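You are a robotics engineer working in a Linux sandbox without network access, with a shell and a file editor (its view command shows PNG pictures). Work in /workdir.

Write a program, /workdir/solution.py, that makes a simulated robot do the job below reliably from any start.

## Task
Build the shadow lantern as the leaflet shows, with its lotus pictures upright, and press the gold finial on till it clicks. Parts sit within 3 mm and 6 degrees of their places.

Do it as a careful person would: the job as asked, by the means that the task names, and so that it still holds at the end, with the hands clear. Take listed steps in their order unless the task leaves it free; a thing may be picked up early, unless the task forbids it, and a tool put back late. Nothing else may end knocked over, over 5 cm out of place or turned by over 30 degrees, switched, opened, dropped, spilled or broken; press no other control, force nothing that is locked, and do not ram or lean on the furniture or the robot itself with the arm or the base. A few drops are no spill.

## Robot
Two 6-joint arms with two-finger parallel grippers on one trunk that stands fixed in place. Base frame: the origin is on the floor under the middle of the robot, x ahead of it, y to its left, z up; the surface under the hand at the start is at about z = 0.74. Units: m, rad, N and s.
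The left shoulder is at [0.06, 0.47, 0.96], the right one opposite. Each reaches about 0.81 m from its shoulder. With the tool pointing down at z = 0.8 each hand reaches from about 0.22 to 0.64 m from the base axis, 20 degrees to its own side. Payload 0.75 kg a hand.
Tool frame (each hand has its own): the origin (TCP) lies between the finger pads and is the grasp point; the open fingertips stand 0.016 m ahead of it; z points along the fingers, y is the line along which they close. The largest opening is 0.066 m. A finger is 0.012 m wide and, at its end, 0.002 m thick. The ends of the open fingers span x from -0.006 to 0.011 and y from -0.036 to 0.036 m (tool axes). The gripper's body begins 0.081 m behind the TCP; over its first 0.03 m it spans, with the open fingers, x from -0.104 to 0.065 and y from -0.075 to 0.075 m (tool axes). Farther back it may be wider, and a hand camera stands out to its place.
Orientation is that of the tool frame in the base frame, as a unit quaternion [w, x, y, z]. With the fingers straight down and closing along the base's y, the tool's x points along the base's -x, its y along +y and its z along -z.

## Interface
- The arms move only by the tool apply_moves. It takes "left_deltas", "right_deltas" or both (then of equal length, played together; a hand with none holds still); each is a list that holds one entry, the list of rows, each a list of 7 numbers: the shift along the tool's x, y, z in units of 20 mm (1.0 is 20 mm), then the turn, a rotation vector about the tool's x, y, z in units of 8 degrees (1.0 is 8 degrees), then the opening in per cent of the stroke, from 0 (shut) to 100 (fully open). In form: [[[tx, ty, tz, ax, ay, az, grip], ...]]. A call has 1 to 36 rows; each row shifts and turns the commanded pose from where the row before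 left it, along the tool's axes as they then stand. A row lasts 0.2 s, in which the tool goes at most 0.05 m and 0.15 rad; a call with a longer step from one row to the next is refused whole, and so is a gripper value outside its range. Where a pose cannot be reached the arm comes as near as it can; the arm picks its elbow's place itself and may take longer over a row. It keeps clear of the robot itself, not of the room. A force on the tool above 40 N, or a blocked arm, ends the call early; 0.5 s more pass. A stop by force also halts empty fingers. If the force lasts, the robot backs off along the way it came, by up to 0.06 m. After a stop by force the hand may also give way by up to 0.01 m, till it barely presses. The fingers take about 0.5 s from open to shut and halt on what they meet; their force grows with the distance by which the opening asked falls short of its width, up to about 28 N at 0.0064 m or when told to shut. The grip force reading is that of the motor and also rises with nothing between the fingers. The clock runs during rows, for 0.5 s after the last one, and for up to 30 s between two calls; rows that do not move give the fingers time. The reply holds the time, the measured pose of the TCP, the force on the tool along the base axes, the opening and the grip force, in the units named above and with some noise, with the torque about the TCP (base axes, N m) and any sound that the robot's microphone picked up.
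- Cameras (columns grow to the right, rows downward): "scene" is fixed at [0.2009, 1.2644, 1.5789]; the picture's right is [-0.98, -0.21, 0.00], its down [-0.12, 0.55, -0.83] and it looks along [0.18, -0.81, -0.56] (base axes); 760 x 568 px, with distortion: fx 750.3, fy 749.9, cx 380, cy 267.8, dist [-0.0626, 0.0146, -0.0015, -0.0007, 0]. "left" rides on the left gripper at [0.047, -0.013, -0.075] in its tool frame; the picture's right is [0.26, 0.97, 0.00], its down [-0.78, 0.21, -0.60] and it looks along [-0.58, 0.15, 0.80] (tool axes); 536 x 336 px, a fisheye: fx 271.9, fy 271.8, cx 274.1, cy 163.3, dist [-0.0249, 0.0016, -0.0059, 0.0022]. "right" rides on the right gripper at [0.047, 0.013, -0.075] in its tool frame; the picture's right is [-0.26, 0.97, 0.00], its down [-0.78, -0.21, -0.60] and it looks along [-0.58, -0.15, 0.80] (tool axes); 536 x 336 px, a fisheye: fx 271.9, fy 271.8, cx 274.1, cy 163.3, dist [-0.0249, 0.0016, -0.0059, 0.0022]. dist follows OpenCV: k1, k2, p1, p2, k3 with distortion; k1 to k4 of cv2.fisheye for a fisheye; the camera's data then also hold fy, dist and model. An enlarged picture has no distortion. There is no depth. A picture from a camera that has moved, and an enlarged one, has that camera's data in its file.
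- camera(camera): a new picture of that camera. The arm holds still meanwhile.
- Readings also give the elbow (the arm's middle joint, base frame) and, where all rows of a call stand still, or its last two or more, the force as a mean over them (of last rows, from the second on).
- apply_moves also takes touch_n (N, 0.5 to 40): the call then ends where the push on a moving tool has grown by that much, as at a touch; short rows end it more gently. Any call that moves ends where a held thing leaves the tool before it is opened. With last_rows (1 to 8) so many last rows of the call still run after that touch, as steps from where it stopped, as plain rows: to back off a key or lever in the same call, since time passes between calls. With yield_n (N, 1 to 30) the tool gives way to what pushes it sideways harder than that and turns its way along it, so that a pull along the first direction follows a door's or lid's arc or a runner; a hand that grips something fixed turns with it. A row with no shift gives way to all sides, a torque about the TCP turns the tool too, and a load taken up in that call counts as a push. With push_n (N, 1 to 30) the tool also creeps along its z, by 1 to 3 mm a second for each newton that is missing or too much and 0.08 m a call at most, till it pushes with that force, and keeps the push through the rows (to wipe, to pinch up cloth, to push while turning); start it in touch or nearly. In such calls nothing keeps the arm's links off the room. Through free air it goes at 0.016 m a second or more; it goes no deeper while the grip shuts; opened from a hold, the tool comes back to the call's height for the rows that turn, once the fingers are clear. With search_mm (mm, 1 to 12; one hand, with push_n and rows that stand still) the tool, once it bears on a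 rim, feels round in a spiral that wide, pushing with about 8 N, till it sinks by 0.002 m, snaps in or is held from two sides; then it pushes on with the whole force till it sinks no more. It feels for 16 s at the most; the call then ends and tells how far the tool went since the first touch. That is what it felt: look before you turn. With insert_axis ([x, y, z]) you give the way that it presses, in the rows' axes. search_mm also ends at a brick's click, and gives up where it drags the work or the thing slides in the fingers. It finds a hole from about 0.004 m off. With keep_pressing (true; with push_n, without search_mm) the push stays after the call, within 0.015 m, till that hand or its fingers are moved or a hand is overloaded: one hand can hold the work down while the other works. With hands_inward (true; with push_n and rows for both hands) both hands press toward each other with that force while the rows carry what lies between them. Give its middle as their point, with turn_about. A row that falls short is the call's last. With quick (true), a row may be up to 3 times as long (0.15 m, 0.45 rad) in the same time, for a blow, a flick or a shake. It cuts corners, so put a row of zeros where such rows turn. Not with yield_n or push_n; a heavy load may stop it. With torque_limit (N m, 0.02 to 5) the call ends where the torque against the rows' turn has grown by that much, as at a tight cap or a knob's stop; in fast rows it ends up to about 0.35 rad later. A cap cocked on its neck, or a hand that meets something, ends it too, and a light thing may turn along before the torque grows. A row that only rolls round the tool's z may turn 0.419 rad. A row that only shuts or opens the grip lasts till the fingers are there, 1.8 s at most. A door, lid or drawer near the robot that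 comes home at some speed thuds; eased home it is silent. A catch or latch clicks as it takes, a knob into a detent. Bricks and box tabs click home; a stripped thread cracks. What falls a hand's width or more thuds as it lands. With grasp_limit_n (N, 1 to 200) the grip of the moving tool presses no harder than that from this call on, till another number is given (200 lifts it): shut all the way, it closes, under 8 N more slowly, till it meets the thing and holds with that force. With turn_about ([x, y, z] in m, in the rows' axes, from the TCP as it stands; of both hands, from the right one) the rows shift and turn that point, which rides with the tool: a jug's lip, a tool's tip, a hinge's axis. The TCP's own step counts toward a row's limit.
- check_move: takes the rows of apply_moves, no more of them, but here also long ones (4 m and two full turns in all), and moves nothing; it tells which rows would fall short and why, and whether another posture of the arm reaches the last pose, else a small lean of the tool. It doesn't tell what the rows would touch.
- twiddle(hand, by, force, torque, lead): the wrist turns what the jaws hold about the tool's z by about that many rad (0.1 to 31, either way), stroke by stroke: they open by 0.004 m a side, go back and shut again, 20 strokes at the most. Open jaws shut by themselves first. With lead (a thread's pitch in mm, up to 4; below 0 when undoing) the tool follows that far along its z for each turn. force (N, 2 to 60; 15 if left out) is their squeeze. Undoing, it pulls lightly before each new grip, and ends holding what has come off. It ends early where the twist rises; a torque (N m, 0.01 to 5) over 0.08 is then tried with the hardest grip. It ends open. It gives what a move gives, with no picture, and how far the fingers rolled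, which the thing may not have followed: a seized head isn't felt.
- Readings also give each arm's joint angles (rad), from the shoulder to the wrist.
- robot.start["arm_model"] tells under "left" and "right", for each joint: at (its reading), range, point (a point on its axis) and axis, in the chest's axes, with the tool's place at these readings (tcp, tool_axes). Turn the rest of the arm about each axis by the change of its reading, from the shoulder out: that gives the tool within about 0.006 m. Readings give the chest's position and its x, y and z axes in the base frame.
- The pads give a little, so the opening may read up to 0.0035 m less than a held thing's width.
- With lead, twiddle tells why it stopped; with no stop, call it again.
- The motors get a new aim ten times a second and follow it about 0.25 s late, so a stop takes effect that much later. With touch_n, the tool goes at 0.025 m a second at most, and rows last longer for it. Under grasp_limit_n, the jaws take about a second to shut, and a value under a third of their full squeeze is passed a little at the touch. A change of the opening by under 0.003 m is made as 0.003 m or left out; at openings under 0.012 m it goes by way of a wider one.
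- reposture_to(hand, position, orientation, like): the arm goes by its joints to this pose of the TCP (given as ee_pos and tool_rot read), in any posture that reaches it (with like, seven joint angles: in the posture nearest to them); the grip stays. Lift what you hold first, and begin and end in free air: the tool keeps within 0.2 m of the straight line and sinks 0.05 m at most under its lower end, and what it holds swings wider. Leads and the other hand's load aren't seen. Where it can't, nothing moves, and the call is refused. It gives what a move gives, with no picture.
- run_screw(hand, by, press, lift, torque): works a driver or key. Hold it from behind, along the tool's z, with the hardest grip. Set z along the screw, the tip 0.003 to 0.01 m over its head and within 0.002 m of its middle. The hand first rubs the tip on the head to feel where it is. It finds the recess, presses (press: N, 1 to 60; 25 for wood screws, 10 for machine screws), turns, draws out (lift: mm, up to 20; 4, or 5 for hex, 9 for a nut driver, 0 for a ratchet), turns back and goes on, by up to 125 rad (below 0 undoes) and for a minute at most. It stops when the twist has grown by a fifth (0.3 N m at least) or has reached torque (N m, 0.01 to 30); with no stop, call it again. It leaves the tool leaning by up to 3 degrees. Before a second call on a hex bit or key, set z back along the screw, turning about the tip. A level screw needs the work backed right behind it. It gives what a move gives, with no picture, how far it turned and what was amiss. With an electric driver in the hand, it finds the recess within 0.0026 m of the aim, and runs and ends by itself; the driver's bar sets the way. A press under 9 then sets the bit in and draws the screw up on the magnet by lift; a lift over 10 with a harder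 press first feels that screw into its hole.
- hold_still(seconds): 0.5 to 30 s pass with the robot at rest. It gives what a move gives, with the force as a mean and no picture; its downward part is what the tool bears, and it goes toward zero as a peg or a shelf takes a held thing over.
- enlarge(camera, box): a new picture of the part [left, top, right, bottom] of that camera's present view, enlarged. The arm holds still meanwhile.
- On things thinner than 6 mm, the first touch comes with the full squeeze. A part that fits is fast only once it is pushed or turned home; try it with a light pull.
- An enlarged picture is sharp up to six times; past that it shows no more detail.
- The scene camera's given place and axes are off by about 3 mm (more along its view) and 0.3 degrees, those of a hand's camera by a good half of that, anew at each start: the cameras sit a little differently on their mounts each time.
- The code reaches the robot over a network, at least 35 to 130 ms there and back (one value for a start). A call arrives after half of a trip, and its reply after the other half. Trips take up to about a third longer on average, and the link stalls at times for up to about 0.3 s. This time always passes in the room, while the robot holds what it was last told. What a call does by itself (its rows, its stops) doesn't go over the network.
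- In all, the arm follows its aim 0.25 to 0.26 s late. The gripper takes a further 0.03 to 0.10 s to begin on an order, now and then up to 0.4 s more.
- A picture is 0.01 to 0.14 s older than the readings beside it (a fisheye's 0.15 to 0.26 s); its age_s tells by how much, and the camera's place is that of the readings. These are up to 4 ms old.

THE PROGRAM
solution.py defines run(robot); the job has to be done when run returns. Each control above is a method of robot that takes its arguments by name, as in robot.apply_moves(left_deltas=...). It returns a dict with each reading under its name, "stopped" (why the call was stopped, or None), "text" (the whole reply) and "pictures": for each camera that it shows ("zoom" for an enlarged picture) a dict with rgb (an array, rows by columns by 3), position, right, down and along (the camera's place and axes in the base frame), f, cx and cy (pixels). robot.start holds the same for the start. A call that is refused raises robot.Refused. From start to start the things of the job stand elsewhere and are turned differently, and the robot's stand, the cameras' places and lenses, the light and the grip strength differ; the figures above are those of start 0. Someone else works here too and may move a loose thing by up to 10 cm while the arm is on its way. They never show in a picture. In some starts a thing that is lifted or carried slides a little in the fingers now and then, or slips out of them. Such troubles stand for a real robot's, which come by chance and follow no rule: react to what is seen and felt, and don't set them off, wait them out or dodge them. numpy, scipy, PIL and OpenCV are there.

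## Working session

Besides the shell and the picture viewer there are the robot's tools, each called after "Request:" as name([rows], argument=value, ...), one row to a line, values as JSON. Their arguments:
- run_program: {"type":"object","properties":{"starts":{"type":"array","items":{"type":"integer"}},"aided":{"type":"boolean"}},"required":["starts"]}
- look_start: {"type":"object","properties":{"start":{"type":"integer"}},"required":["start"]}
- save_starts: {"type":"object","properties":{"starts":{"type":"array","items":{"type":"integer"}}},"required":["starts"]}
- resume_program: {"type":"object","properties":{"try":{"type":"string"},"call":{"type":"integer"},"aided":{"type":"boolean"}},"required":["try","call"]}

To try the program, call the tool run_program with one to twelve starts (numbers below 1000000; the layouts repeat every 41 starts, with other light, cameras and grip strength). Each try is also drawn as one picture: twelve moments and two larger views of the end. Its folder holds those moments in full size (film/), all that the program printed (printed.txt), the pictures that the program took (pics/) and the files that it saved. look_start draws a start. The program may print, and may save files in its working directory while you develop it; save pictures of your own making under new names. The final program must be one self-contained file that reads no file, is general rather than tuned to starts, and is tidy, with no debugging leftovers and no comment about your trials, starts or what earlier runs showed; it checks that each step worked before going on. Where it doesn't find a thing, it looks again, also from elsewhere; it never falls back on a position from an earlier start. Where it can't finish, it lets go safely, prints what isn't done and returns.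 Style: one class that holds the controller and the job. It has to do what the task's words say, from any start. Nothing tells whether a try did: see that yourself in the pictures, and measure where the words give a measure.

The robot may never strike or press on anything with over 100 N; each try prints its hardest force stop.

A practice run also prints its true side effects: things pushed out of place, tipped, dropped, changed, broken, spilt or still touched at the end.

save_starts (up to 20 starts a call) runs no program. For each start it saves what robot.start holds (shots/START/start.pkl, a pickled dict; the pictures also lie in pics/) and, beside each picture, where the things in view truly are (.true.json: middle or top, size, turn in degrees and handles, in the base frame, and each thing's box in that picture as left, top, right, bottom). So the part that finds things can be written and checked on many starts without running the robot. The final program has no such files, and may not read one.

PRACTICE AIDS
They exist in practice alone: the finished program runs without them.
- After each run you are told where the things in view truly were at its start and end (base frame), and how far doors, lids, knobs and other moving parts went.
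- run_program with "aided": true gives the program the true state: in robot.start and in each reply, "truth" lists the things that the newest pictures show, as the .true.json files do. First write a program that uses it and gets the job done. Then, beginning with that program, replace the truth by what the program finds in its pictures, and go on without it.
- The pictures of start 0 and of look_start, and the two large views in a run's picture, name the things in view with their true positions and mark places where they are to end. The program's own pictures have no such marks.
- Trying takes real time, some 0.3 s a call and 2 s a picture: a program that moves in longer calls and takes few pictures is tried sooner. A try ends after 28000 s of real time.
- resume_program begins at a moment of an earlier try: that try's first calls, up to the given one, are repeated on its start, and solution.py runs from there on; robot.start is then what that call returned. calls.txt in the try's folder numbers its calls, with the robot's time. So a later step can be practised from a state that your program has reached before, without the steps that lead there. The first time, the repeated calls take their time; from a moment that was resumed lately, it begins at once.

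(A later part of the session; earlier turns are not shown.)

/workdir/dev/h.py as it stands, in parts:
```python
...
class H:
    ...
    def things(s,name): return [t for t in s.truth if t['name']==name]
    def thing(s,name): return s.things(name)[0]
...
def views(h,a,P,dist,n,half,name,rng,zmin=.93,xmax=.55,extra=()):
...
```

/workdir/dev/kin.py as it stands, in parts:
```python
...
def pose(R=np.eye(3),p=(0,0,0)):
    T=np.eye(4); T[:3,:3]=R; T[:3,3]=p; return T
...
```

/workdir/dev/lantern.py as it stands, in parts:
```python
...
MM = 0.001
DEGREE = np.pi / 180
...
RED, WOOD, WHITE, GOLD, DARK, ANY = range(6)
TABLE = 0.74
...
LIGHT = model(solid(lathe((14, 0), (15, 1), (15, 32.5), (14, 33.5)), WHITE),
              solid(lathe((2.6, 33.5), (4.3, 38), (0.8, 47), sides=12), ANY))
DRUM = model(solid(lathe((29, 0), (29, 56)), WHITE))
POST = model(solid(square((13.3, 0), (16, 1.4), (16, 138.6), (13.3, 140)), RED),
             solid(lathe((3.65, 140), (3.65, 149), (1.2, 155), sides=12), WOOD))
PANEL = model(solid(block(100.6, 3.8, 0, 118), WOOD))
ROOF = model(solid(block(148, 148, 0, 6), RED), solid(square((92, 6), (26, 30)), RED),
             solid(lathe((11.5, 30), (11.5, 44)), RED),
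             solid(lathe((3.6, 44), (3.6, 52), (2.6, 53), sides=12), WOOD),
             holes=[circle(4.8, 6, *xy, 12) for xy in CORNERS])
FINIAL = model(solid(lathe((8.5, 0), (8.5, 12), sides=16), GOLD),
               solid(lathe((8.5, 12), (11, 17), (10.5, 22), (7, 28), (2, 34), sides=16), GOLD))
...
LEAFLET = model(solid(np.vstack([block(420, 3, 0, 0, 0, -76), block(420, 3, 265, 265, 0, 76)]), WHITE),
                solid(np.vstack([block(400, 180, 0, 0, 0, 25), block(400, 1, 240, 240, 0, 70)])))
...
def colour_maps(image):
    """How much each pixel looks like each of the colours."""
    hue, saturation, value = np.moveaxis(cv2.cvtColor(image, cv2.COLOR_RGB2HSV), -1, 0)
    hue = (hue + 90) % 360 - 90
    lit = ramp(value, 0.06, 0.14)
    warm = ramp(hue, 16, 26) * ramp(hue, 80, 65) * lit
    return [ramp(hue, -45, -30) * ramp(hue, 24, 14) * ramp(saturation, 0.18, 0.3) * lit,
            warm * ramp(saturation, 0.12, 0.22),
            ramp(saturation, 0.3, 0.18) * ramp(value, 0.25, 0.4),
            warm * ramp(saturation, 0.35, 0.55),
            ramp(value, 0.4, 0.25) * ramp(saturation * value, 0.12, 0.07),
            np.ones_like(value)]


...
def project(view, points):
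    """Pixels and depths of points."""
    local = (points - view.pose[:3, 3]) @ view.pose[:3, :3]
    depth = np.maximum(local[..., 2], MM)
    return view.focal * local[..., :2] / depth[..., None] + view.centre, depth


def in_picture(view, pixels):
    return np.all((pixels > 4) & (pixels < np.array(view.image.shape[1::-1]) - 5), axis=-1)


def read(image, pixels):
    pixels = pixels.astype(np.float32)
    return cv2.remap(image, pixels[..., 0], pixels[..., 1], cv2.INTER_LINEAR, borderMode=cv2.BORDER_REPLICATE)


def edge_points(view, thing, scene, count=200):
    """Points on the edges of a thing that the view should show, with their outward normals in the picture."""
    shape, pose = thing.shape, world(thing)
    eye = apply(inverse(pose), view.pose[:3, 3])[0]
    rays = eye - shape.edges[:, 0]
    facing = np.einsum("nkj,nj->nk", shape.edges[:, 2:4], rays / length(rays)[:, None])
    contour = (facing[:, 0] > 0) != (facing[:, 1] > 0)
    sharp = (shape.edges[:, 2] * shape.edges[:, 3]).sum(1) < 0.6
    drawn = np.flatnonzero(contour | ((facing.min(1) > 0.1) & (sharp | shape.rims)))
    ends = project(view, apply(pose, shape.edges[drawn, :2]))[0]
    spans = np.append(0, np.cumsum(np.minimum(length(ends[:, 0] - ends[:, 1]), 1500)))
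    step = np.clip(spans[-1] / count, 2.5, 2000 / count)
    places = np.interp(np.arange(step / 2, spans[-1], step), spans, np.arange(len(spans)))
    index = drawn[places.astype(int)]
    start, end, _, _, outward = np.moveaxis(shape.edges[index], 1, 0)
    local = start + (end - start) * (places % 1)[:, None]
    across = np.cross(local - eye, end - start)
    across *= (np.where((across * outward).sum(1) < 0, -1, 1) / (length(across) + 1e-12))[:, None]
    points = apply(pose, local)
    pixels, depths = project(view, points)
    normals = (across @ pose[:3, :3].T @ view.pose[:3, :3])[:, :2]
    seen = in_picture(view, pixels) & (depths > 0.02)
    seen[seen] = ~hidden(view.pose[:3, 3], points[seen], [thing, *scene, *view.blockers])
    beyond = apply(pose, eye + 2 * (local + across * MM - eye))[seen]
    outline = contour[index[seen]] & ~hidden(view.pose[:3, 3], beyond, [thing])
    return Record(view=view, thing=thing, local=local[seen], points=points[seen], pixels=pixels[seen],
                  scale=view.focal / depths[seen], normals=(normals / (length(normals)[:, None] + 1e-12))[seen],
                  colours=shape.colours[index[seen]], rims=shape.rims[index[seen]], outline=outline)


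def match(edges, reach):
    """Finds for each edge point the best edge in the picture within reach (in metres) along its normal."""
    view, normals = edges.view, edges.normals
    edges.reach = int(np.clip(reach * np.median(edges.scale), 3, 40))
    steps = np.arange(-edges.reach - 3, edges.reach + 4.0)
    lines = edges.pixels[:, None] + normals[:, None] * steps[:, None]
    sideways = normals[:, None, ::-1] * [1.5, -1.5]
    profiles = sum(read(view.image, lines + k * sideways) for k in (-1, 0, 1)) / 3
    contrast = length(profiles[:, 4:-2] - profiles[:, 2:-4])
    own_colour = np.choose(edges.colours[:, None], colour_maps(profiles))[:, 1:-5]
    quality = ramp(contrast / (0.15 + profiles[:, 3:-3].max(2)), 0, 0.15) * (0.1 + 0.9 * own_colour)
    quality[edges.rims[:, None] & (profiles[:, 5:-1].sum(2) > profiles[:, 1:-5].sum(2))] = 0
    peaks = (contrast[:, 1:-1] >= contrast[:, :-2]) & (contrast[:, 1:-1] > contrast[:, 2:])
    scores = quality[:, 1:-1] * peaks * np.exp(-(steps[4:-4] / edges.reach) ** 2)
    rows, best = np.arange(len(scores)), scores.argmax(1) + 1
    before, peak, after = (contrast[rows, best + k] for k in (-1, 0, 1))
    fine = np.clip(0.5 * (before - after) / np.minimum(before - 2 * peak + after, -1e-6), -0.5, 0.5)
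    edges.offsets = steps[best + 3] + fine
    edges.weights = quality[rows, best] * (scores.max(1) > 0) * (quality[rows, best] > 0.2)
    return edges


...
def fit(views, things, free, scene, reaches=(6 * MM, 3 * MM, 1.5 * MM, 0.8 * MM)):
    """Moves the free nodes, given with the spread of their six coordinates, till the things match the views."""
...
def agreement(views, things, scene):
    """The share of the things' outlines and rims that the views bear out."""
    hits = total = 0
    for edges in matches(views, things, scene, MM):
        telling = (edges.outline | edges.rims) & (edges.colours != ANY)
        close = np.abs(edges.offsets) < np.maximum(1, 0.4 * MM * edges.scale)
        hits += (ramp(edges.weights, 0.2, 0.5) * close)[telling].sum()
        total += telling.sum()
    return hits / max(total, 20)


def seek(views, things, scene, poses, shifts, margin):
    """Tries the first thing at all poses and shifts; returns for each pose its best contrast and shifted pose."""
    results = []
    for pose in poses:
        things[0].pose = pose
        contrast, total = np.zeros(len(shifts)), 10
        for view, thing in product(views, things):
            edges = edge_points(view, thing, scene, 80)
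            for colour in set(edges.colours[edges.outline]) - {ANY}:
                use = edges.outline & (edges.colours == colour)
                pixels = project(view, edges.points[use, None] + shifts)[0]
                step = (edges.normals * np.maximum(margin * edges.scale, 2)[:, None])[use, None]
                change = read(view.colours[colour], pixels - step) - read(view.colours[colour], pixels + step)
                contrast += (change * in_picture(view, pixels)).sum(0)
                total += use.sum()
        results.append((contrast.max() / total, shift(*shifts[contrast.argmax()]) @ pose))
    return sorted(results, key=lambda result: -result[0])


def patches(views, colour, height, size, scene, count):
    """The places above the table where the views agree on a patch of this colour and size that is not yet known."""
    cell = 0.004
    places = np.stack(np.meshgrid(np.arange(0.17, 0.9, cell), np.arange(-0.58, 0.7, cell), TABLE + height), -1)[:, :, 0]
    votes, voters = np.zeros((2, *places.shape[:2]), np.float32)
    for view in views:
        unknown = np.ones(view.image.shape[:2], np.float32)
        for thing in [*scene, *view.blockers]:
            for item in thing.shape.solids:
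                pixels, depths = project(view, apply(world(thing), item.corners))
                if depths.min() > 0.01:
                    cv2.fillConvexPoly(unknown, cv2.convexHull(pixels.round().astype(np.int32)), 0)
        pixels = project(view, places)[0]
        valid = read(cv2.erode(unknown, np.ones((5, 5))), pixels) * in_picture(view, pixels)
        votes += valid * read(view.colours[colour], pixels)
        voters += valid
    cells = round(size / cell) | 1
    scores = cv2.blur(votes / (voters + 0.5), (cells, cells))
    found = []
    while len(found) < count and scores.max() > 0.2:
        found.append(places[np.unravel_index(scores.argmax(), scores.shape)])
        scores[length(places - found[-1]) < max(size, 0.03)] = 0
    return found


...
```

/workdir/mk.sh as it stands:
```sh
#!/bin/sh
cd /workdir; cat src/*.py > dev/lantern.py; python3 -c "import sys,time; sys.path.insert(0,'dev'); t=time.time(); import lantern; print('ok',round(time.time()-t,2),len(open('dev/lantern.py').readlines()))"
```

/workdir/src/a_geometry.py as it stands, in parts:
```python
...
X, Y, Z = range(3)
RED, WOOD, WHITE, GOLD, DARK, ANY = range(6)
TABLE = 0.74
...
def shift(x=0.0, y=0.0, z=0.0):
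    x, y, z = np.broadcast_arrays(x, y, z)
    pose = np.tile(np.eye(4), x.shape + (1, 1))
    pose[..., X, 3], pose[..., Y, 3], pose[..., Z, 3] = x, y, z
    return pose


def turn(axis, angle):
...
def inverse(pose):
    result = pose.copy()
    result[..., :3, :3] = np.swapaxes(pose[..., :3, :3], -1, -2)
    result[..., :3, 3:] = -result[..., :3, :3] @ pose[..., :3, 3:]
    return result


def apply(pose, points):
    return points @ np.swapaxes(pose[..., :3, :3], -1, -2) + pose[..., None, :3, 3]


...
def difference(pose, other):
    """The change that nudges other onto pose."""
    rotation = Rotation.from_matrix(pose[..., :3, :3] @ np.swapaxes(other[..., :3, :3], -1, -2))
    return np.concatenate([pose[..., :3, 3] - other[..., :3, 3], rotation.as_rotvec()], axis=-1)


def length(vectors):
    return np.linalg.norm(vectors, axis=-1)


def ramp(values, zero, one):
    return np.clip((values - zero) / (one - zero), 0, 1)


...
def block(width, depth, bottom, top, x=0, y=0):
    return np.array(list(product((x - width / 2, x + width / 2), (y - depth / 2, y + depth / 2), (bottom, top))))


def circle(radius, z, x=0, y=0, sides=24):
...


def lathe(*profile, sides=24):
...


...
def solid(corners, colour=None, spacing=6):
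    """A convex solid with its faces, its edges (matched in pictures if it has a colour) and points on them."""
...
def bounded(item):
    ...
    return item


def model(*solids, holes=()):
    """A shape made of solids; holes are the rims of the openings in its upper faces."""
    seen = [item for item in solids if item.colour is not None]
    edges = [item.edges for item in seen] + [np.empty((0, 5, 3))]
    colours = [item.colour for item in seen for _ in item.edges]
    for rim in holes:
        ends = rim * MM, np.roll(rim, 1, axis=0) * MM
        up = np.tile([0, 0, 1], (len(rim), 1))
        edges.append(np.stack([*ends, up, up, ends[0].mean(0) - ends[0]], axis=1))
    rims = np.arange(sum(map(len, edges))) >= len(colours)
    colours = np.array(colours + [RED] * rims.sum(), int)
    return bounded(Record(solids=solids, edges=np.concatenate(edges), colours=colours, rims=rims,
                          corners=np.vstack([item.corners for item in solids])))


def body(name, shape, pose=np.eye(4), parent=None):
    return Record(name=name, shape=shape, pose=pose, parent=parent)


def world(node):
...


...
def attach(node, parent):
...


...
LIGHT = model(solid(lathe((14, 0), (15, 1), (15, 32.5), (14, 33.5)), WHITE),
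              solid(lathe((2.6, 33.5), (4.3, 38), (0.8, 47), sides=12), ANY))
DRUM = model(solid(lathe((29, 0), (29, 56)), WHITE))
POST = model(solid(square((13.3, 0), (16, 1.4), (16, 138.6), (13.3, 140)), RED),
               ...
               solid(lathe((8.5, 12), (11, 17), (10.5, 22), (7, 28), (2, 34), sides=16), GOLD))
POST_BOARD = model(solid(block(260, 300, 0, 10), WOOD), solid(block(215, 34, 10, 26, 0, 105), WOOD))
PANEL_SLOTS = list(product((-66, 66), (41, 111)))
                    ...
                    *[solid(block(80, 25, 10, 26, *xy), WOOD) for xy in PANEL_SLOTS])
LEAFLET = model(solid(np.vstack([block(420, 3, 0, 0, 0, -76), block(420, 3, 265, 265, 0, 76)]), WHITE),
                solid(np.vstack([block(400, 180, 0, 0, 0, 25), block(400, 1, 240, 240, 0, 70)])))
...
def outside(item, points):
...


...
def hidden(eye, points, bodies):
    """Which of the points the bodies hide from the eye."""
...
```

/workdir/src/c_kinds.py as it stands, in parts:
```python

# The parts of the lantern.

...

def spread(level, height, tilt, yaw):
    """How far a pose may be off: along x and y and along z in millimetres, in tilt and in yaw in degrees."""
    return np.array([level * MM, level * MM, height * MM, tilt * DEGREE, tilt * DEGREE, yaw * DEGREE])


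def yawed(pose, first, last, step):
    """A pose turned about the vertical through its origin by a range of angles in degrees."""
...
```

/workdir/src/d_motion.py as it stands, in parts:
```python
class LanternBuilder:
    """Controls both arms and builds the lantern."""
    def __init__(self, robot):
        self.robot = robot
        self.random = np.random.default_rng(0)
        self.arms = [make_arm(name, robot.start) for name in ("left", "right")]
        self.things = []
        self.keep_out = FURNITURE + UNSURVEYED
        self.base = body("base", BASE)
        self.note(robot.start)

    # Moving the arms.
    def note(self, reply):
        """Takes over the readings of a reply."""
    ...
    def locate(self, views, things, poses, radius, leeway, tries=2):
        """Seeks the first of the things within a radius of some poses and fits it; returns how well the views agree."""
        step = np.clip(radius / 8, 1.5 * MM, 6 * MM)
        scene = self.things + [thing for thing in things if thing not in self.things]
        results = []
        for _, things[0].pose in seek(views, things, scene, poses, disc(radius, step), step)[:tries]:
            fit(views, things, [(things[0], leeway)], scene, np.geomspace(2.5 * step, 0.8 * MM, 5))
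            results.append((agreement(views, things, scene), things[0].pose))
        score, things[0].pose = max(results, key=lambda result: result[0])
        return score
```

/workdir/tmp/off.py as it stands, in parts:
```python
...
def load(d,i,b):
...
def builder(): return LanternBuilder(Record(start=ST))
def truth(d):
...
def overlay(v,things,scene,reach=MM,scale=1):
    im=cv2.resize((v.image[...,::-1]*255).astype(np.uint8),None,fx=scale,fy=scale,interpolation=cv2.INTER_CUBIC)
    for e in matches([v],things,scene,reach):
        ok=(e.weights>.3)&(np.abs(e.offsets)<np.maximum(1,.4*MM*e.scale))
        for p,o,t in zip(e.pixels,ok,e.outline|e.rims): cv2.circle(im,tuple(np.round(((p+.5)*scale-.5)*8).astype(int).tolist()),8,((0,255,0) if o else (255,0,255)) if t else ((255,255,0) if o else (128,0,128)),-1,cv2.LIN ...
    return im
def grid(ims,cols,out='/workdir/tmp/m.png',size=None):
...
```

View /workdir/tmp/m.png

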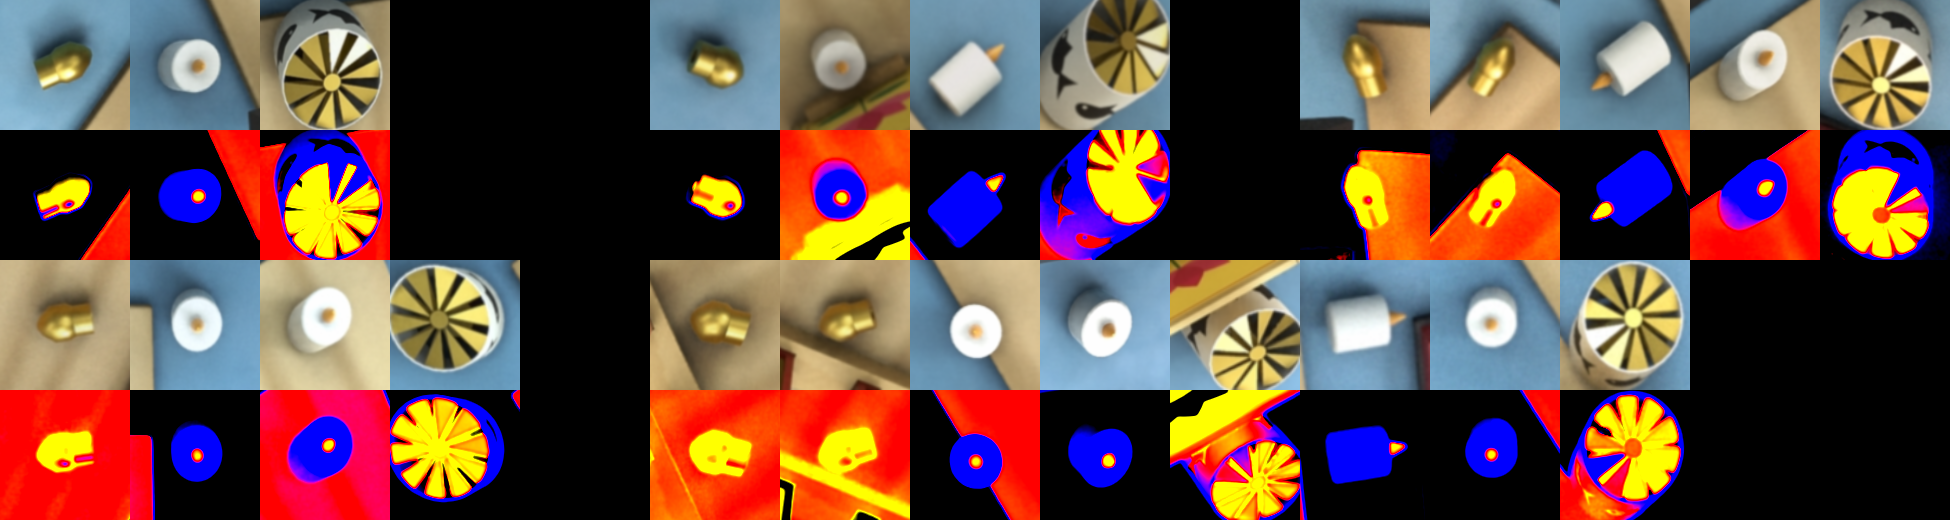

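```bash
cd /workdir; cat > tmp/ed.py <<'E'
def sub(f,a,b,n=1):
    import glob
    f=glob.glob('/workdir/src/%s_*.py'%f)[0] if len(f)==1 else '/workdir/'+f
    s=open(f).read(); assert s.count(a)==n,(f,a,s.count(a)); open(f,'w').write(s.replace(a,b))
def cut(f,a,b,new):
    import glob
    f=glob.glob('/workdir/src/%s_*.py'%f)[0] if len(f)==1 else '/workdir/'+f
    s=open(f).read(); assert s.count(a)==1,(f,a,s.count(a)); i=s.index(a); j=len(s) if b is None else s.index(b,i+1); open(f,'w').write(s[:i]+new+s[j:])
def add(f,new):
    import glob
    open(glob.glob('/workdir/src/%s_*.py'%f)[0],'a').write(new)
E
cd tmp; python3 - <<'E'
from ed import *
cut('a','def model(','def body(','''def model(*solids, holes=(), marks=()):
    """A shape made of solids; holes are the rims of openings in its red faces, marks those of golden patches."""
    groups = [(item.edges, item.colour, False) for item in solids if item.colour is not None]
    for rims, colour, sign in (holes, RED, 1), (marks, GOLD, -1):
        for rim in rims:
            ends = rim * MM, np.roll(rim, 1, axis=0) * MM
            up = np.tile([0, 0, 1], (len(rim), 1))
            groups.append((np.stack([*ends, up, up, sign * (ends[0].mean(0) - ends[0])], axis=1), colour, True))
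    return bounded(Record(solids=solids, corners=np.vstack([item.corners for item in solids]),
                          edges=np.array([edge for edges, _, _ in groups for edge in edges]),
                          colours=np.array([colour for edges, colour, _ in groups for _ in edges]),
                          rims=np.array([rim for edges, _, rim in groups for _ in edges])))


''')
sub('a','''(0.8, 47), sides=12), ANY))''','''(0.8, 47), sides=12), GOLD))''')
sub('a','''DRUM = model(solid(lathe((29, 0), (29, 56)), WHITE))''','''DRUM = model(solid(lathe((29, 0), (29, 56)), WHITE), marks=[circle(27.3, 56)])''')
cut('a','POST_BOARD =','LEAFLET =','''BOARD = model(solid(block(260, 300, 0, 10), WOOD))
POST_SLOTS = list(product((-90, -30, 30, 90), [105]))
POST_RACK = model(solid(block(215, 34, 10, 26, 0, 105)))
PANEL_SLOTS = list(product((-66, 66), (41, 111)))
PANEL_RACK = model(*[solid(block(80, 25, 10, 26, *xy)) for xy in PANEL_SLOTS])
''')
sub('a','RED, WOOD, WHITE, GOLD, DARK, ANY = range(6)','RED, WOOD, WHITE, GOLD, DARK = range(5)')
sub('b','''            ramp(saturation, 0.3, 0.18) * ramp(value, 0.25, 0.4),
            warm * ramp(saturation, 0.35, 0.55),
            ramp(value, 0.4, 0.25) * ramp(saturation * value, 0.12, 0.07),
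            np.ones_like(value)]''','''            ramp(saturation - 0.08 * warm, 0.28, 0.15) * ramp(value, 0.2, 0.35),
            warm * ramp(saturation, 0.38, 0.58),
            ramp(value, 0.4, 0.25) * ramp(saturation * value, 0.12, 0.07)]''')
sub('b','''    outline = contour[index[seen]] & ~hidden(view.pose[:3, 3], beyond, [thing])
''','''    telling = (contour[index[seen]] & ~hidden(view.pose[:3, 3], beyond, [thing])) | shape.rims[index[seen]]
''')
sub('b','outline=outline','telling=telling')
sub('b','''    quality[edges.rims[:, None] & (profiles''','''    holes = edges.rims & (edges.colours == RED)
    quality[holes[:, None] & (profiles''')
sub('b','''        telling = (edges.outline | edges.rims) & (edges.colours != ANY)
''','')
sub('b','''close)[telling].sum()
        total += telling.sum()''','''close)[edges.telling].sum()
        total += edges.telling.sum()''')
sub('b','''set(edges.colours[edges.outline]) - {ANY}:
                use = edges.outline &''','''set(edges.colours[edges.telling]):
                use = edges.telling &''')
sub('b','''    scores = cv2.blur(votes / (voters + 0.5), (cells, cells))
''','''    shares = votes / (voters + 0.5)
    scores = cv2.blur(shares, (cells, cells)) - 0.7 * cv2.blur(shares, (3 * cells, 3 * cells))
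''')
sub('b',"scores.max() > 0.2","scores.max() > 0.12")
sub('d','step = np.clip(radius / 8, 1.5 * MM, 6 * MM)','step = max(radius / 10, 1.5 * MM)')
sub('tmp/off.py','e.outline|e.rims','e.telling')
cut('c','# The parts of the lantern.','def spread(','''# Helpers for looking.

UNSURVEYED = [body("unsurveyed table", model(solid(block(900, 2000, 600, 925, 620), spacing=3000))),
              body("unsurveyed back", model(solid(block(500, 2000, 600, 1020, 830), spacing=3000)))]


''')
add('c','''

def showing(views, thing, scene, count=5):
    """The views that show a thing best."""
    points = apply(world(thing), (thing.shape.corners[::3] + thing.shape.centre) / 2)
    ratings = []
    for view in views:
        pixels, depths = project(view, points)
        seen = in_picture(view, pixels)
        seen[seen] = ~hidden(view.pose[:3, 3], points[seen], [x for x in scene if x is not thing] + view.blockers)
        ratings.append(seen.mean() * view.focal / length(points.mean(0) - view.pose[:3, 3]))
    return [views[k] for k in np.argsort(ratings)[::-1][:count] if ratings[k] > 0]


def resting(shape, rotation, x, y, floor):
    """The pose in which a shape, so turned, has its middle over a point and just touches a floor."""
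    middle = apply(rotation, shape.centre)[0]
    return shift(x - middle[X], y - middle[Y], floor - apply(rotation, shape.corners)[:, Z].min()) @ rotation


def stances(tilts, period=360, step=30):
    """Rotations by which a part may lie: tilts of its axis and turns about the vertical, in degrees."""
    return [turn(Z, yaw * DEGREE) @ turn(X, tilt * DEGREE)
            for tilt in tilts for yaw in (range(0, period, step) if tilt % 180 or period < 360 else [0])]


# The kinds of parts. A cue is the colour, height and size of a patch that gives one away.

KINDS = {
    "tea light": Record(shape=LIGHT, cues=[(WHITE, 0.025, 0.022)], stances=stances((0, 70, 90))),
    "drum": Record(shape=DRUM, cues=[(GOLD, 0.06, 0.045)], stances=stances((0, 17), step=45)),
    "post": Record(shape=POST, cues=[(RED, 0.015, 0.014)], stances=stances([90], step=8)),
    "panel": Record(shape=PANEL, cues=[(GOLD, 0.008, 0.08)], stances=stances([90], step=8)),
    "roof": Record(shape=ROOF, cues=[(RED, 0.025, 0.12)], stances=stances([0], 90, 6)),
    "finial": Record(shape=FINIAL, cues=[(GOLD, 0.015, 0.016)], stances=stances((0, 90, 110))),
}
''')
add('e','''
    def floor(self, x, y):
        """The height of the table or board at a point."""
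        boards = [thing for thing in self.things if thing.shape is BOARD]
        on_board = any(outside(BOARD, apply(inverse(world(board)), np.array([x, y, TABLE + 0.005])))[0] < 0
                       for board in boards)
        return TABLE + on_board * BOARD.high[Z]

    def spots(self, views, cue, count):
        return patches(views, *cue, [thing for thing in self.things if thing.shape is not BOARD], count)

    def find(self, part, views):
        """Looks for a loose part in the views and, if it is there, takes it into the scene."""
        results = []
        for cue in part.kind.cues:
            for x, y, _ in self.spots(views, cue, 5):
                poses = [resting(part.shape, stance, x, y, self.floor(x, y)) for stance in part.kind.stances]
                part.pose = poses[0]
                score = self.locate(showing(views, part, self.things, 4), [part], poses, 0.012 + cue[2] / 5,
                                    spread(10, 10, 15, 15), tries=3)
                results.append((score, part.pose))
                if score > 0.75:
                    break
        score, part.pose = max(results, key=lambda result: result[0], default=(0, None))
        if score > 0.5:
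            self.things.append(part)
        return score > 0.5

    def find_board(self, views, kind, rack, slots):
        """Looks for the board whose rack holds the parts of a kind."""
        board = body(kind + " board", BOARD)
        parts = [part for part in self.parts if part.kind is KINDS[kind]]
        for part, slot in zip(parts, slots):
            part.pose, part.parent = shift(*np.array([*slot, 10]) * MM), board
        results = []
        for x, y, _ in self.spots(views, (WOOD, 0.01, 0.24), 3):
            if self.floor(x, y) == TABLE:
                board.pose = shift(x, y, TABLE) @ turn(Z, -np.pi / 2)
                near = showing(views, board, self.things, 8)
                self.locate(near, [board, *parts], yawed(board.pose, -20, 20, 4), 0.07, spread(10, 2, 0.2, 3), 1)
                results.append((agreement(near, parts, self.things + parts), board.pose))
        score, board.pose = max(results, key=lambda result: result[0], default=(0, None))
        if score > 0.3:
            self.things += [board, body(kind + " rack", rack, parent=board), *parts]
            for part in parts:
                attach(part, None)
                fit(showing(views, part, self.things), [part], [(part, spread(1.5, 1, 1.5, 1))], self.things)
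        return score > 0.3

    def find_leaflet(self, views):
        leaflet = body("leaflet", LEAFLET, shift(0.7, self.base.pose[Y, 3], TABLE) @ turn(Z, -np.pi / 2))
        near = showing(views, leaflet, self.things, 8)
        self.locate(near, [leaflet], yawed(leaflet.pose, -24, 24, 6), 0.16, spread(20, 2, 0.3, 5))
        score = self.locate(near, [leaflet], [leaflet.pose], 0.03, spread(10, 2, 0.5, 3))
        if score > 0.3:
            self.things.append(leaflet)
        return score > 0.3
''')
sub('d','''        self.note(robot.start)
''','''        self.parts = [Record(name=f"{name} {k + 1}", kind=kind, shape=kind.shape, pose=None, parent=None)
                      for (name, kind), count in zip(KINDS.items(), (2, 1, 4, 4, 1, 1)) for k in range(count)]
        self.note(robot.start)
''')
E
cd ..; ./mk.sh; cat > tmp/det.py <<'E'
from off import *
loc=LanternBuilder.locate; SC=[]
def l2(s,*a,**k): r=loc(s,*a,**k); SC.append('%.2f'%r); return r
LanternBuilder.locate=l2
ims=[]
for d in sorted(glob.glob(sys.argv[1])):
    n=len(glob.glob(d+'/v/*.png'))
    if n<30: continue
    b=builder(); B,T=truth(d); V=[load(d,i,b) for i in range(14,n)]; b.base.pose=B; b.things=[b.base]; P={p.name:p for p in b.parts}; print(d)
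    def rep(nm,ok,parts):
        global t0
        s=''
        for p in parts if ok else []:
            c=apply(world(p),p.shape.centre)[0]; t=min([t for t in T if p.name.split()[-2] in t['name'] and 'board' not in t['name']],key=lambda t:length(t['at']-c))
            s+=' %s t%.0f/%d'%((c-t['at'])*1e3,np.degrees(np.arccos(world(p)[2,2])),t['tilt'])
        print('  ',nm,ok,*SC,s,'%.1fs'%(time.time()-t0)); SC.clear(); t0=time.time()
    t0=time.time(); ok=b.find_leaflet(V); rep('leaflet %s'%(difference(b.things[-1].pose,B)[:3]*1e3),ok,[])
    rep('roof',b.find(P['roof 1'],V),[P['roof 1']])
    for k,r,s in(('post',POST_RACK,POST_SLOTS),('panel',PANEL_RACK,PANEL_SLOTS)): rep(k,b.find_board(V,k,r,s),[p for p in b.parts if k in p.name][::3])
    for k in('drum 1','tea light 1','tea light 2','finial 1'): rep(k,b.find(P[k],V),[P[k]])
    lf=[t for t in b.things if t.name=='leaflet']
    if lf: ims+=[overlay(v,[t for t in b.things if len(t.shape.edges)],b.things) for v in showing(V,lf[0],b.things,2)]
    pickle.dump([(t.name,world(t)) for t in b.things],open(d+'/stock.pkl','wb'))
grid(ims[:12],4,size=480)
E
python3 tmp/det.py 'runs/021_*'
```

```text
ok 0.43 961
runs/021_start10
   leaflet [240.6  -8.1  -0.1] True 0.45 0.52  0.5s
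   roof True 0.93  [-1.1  0.3  0.4] t1/0 0.4s
   post True 0.16 0.15 0.56  [-1.6  1.5 -1.6] t0/0 [-1.   0.1 -1.8] t0/0 4.6s
   panel True 0.57 0.24  [-0.7 -0.4 -0.8] t1/2 [ 0.9 -0.6 -1.9] t2/2 3.3s
   drum 1 True 0.52 0.00 0.04 0.18 0.05  [ 0.1  0.3 -1.9] t1/0 1.4s
   tea light 1 True 0.82  [0.4 3.  3.2] t66/68 0.6s
   tea light 2 True 0.86  [ 0.3 -1.  -2.3] t1/0 0.7s
   finial 1 False 0.37 0.00 0.00 0.00 0.00  0.7s
runs/021_start17
   leaflet [252.2  32.    0.5] True 0.67 0.67  0.4s
   roof True 0.61 0.26  [ 2.4  2.  -2.1] t4/5 0.7s
   post True 0.19 0.53  [ 1.6  1.  -1.2] t1/0 [ 0.9  0.7 -2.2] t0/0 3.3s
   panel True 0.52  [-3.6  0.5 -1.1] t0/2 [-4.6 -1.2 -1.3] t1/2 2.0s
   drum 1 False 0.36 0.09 0.08 0.03 0.05  1.6s
   tea light 1 True 0.76  [-1.5 -2.2 -4.5] t3/0 0.6s
   tea light 2 True 0.78  [-15.9  -2.7  -1.9] t92/90 0.6s
   finial 1 False 0.27 0.33 0.10 0.08 0.13  2.4s
runs/021_start26
   leaflet [266.6 -26.2  -2. ] True 0.61 0.57  0.5s
   roof True 0.72 0.00 0.00  [ 0.2 -1.  -0.5] t4/5 0.5s
   post True 0.16 0.51 0.20  [ 0.7 -1.3 -0.3] t0/0 [ 0.1 -1.3  0.4] t0/0 4.3s
   panel True 0.59 0.28  [-2.8 -1.2 -0.6] t0/2 [-1.8  0.1 -1. ] t0/2 3.3s
   drum 1 True 0.60 0.15 0.01 0.05 0.10  [ 0.2 -0.9 -2. ] t1/0 1.9s
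   tea light 1 True 0.91  [ 0.3 -0.6 -0.2] t89/90 0.7s
   tea light 2 True 0.98  [-0.1  0.   1.2] t0/0 0.6s
   finial 1 True 0.50 0.20 0.26 0.08 0.15  [-0.4  0.  -0.7] t95/90 2.5s
runs/021_start29
   leaflet [243.6   4.2  -1.4] True 0.42 0.42  0.3s
   roof False 0.47 0.24 0.04 0.01  1.4s
   post True 0.17 0.35  [-1.8 -1.4 -1.8] t0/0 [-3.3 -0.9 -0.6] t0/0 3.6s
   panel True 0.51  [-1.2 -0.8 -1.7] t2/2 [-2.6 -1.6 -3.1] t0/2 2.1s
   drum 1 False 0.50 0.05  0.6s
   tea light 1 True 0.81  [-1.5  0.9 -1.6] t0/0 0.6s
   tea light 2 False 0.21 0.22 0.23 0.46 0.41  2.4s
   finial 1 True 0.52 0.37 0.17 0.25 0.18  [0.1 1.3 0.4] t88/90 1.7s
runs/021_start3
   leaflet [234.9  39.7   0.6] True 0.42 0.48  0.4s
   roof True 0.79  [-3.7 -0.4 -0.5] t0/0 0.5s
   post True 0.16 0.53 0.01  [-2.5  0.7 -2.1] t0/0 [-1.6  0.5 -2.1] t0/0 4.9s
   panel True 0.65 0.07  [ 0.4 -0.4 -1.5] t1/2 [1.3 0.7 0. ] t1/2 3.3s
   drum 1 False 0.46 0.04 0.00 0.10 0.00  1.3s
   tea light 1 True 0.71 1.00  [ 3.3 -1.   1. ] t1/0 1.0s
   tea light 2 True 0.71 0.34 0.73 0.69 0.00  [337.8  98.2 -15.1] t90/0 1.9s
   finial 1 True 0.59 0.31 0.00 0.00 0.38  [-3.1  0.6 -1.7] t91/90 1.6s
runs/021_start7
   leaflet [269.1   6.    3.4] True 0.78 0.82  0.4s
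   roof True 0.74 0.34 0.10 0.08  [-0.7  0.8  0.3] t0/0 1.3s
   post True 0.21 0.53  [-1.1  1.  -0.1] t0/0 [-0.3  0.5  0.6] t1/0 3.3s
   panel True 0.48  [-4.5  0.6  0. ] t1/2 [-5.2 -0.8  1.1] t1/2 2.1s
   drum 1 True 0.54 0.10 0.08  [-4.3 -2.8  6. ] t11/11 1.0s
   tea light 1 True 0.76  [-1.9 -0.5  0.6] t90/90 0.6s
   tea light 2 True 0.69 0.29 0.74 0.24 0.31  [305.3 312.    0. ] t91/90 2.4s
   finial 1 False 0.43 0.17 0.15 0.22 0.07  2.2s
```

```bash
cd /workdir; ls; ls src dev tmp | head -100; wc -l src/*.py; cat mk.sh
```

```text
dev
mk.sh
pics
runs
shots
solution.py
src
start0
tmp
dev:
__pycache__
dims.py
h.py
hooks.py
kin.py
lantern.py
vis.py

src:
a_geometry.py
b_vision.py
c_kinds.py
d_motion.py
e_survey.py
f_job.py

tmp:
a.py
b.py
c.py
cal.py
cal13.pkl
col.py
d.py
det.py
e.py
ed.py
f.py
g.py
lag.py
m.png
m2.png
mont.py
off.py
truths.pkl
  323 src/a_geometry.py
  182 src/b_vision.py
  101 src/c_kinds.py
  198 src/d_motion.py
  146 src/e_survey.py
   11 src/f_job.py
  961 total
#!/bin/sh
cd /workdir; cat src/*.py > dev/lantern.py; python3 -c "import sys,time; sys.path.insert(0,'dev'); t=time.time(); import lantern; print('ok',round(time.time()-t,2),len(open('dev/lantern.py').readlines()))"
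```

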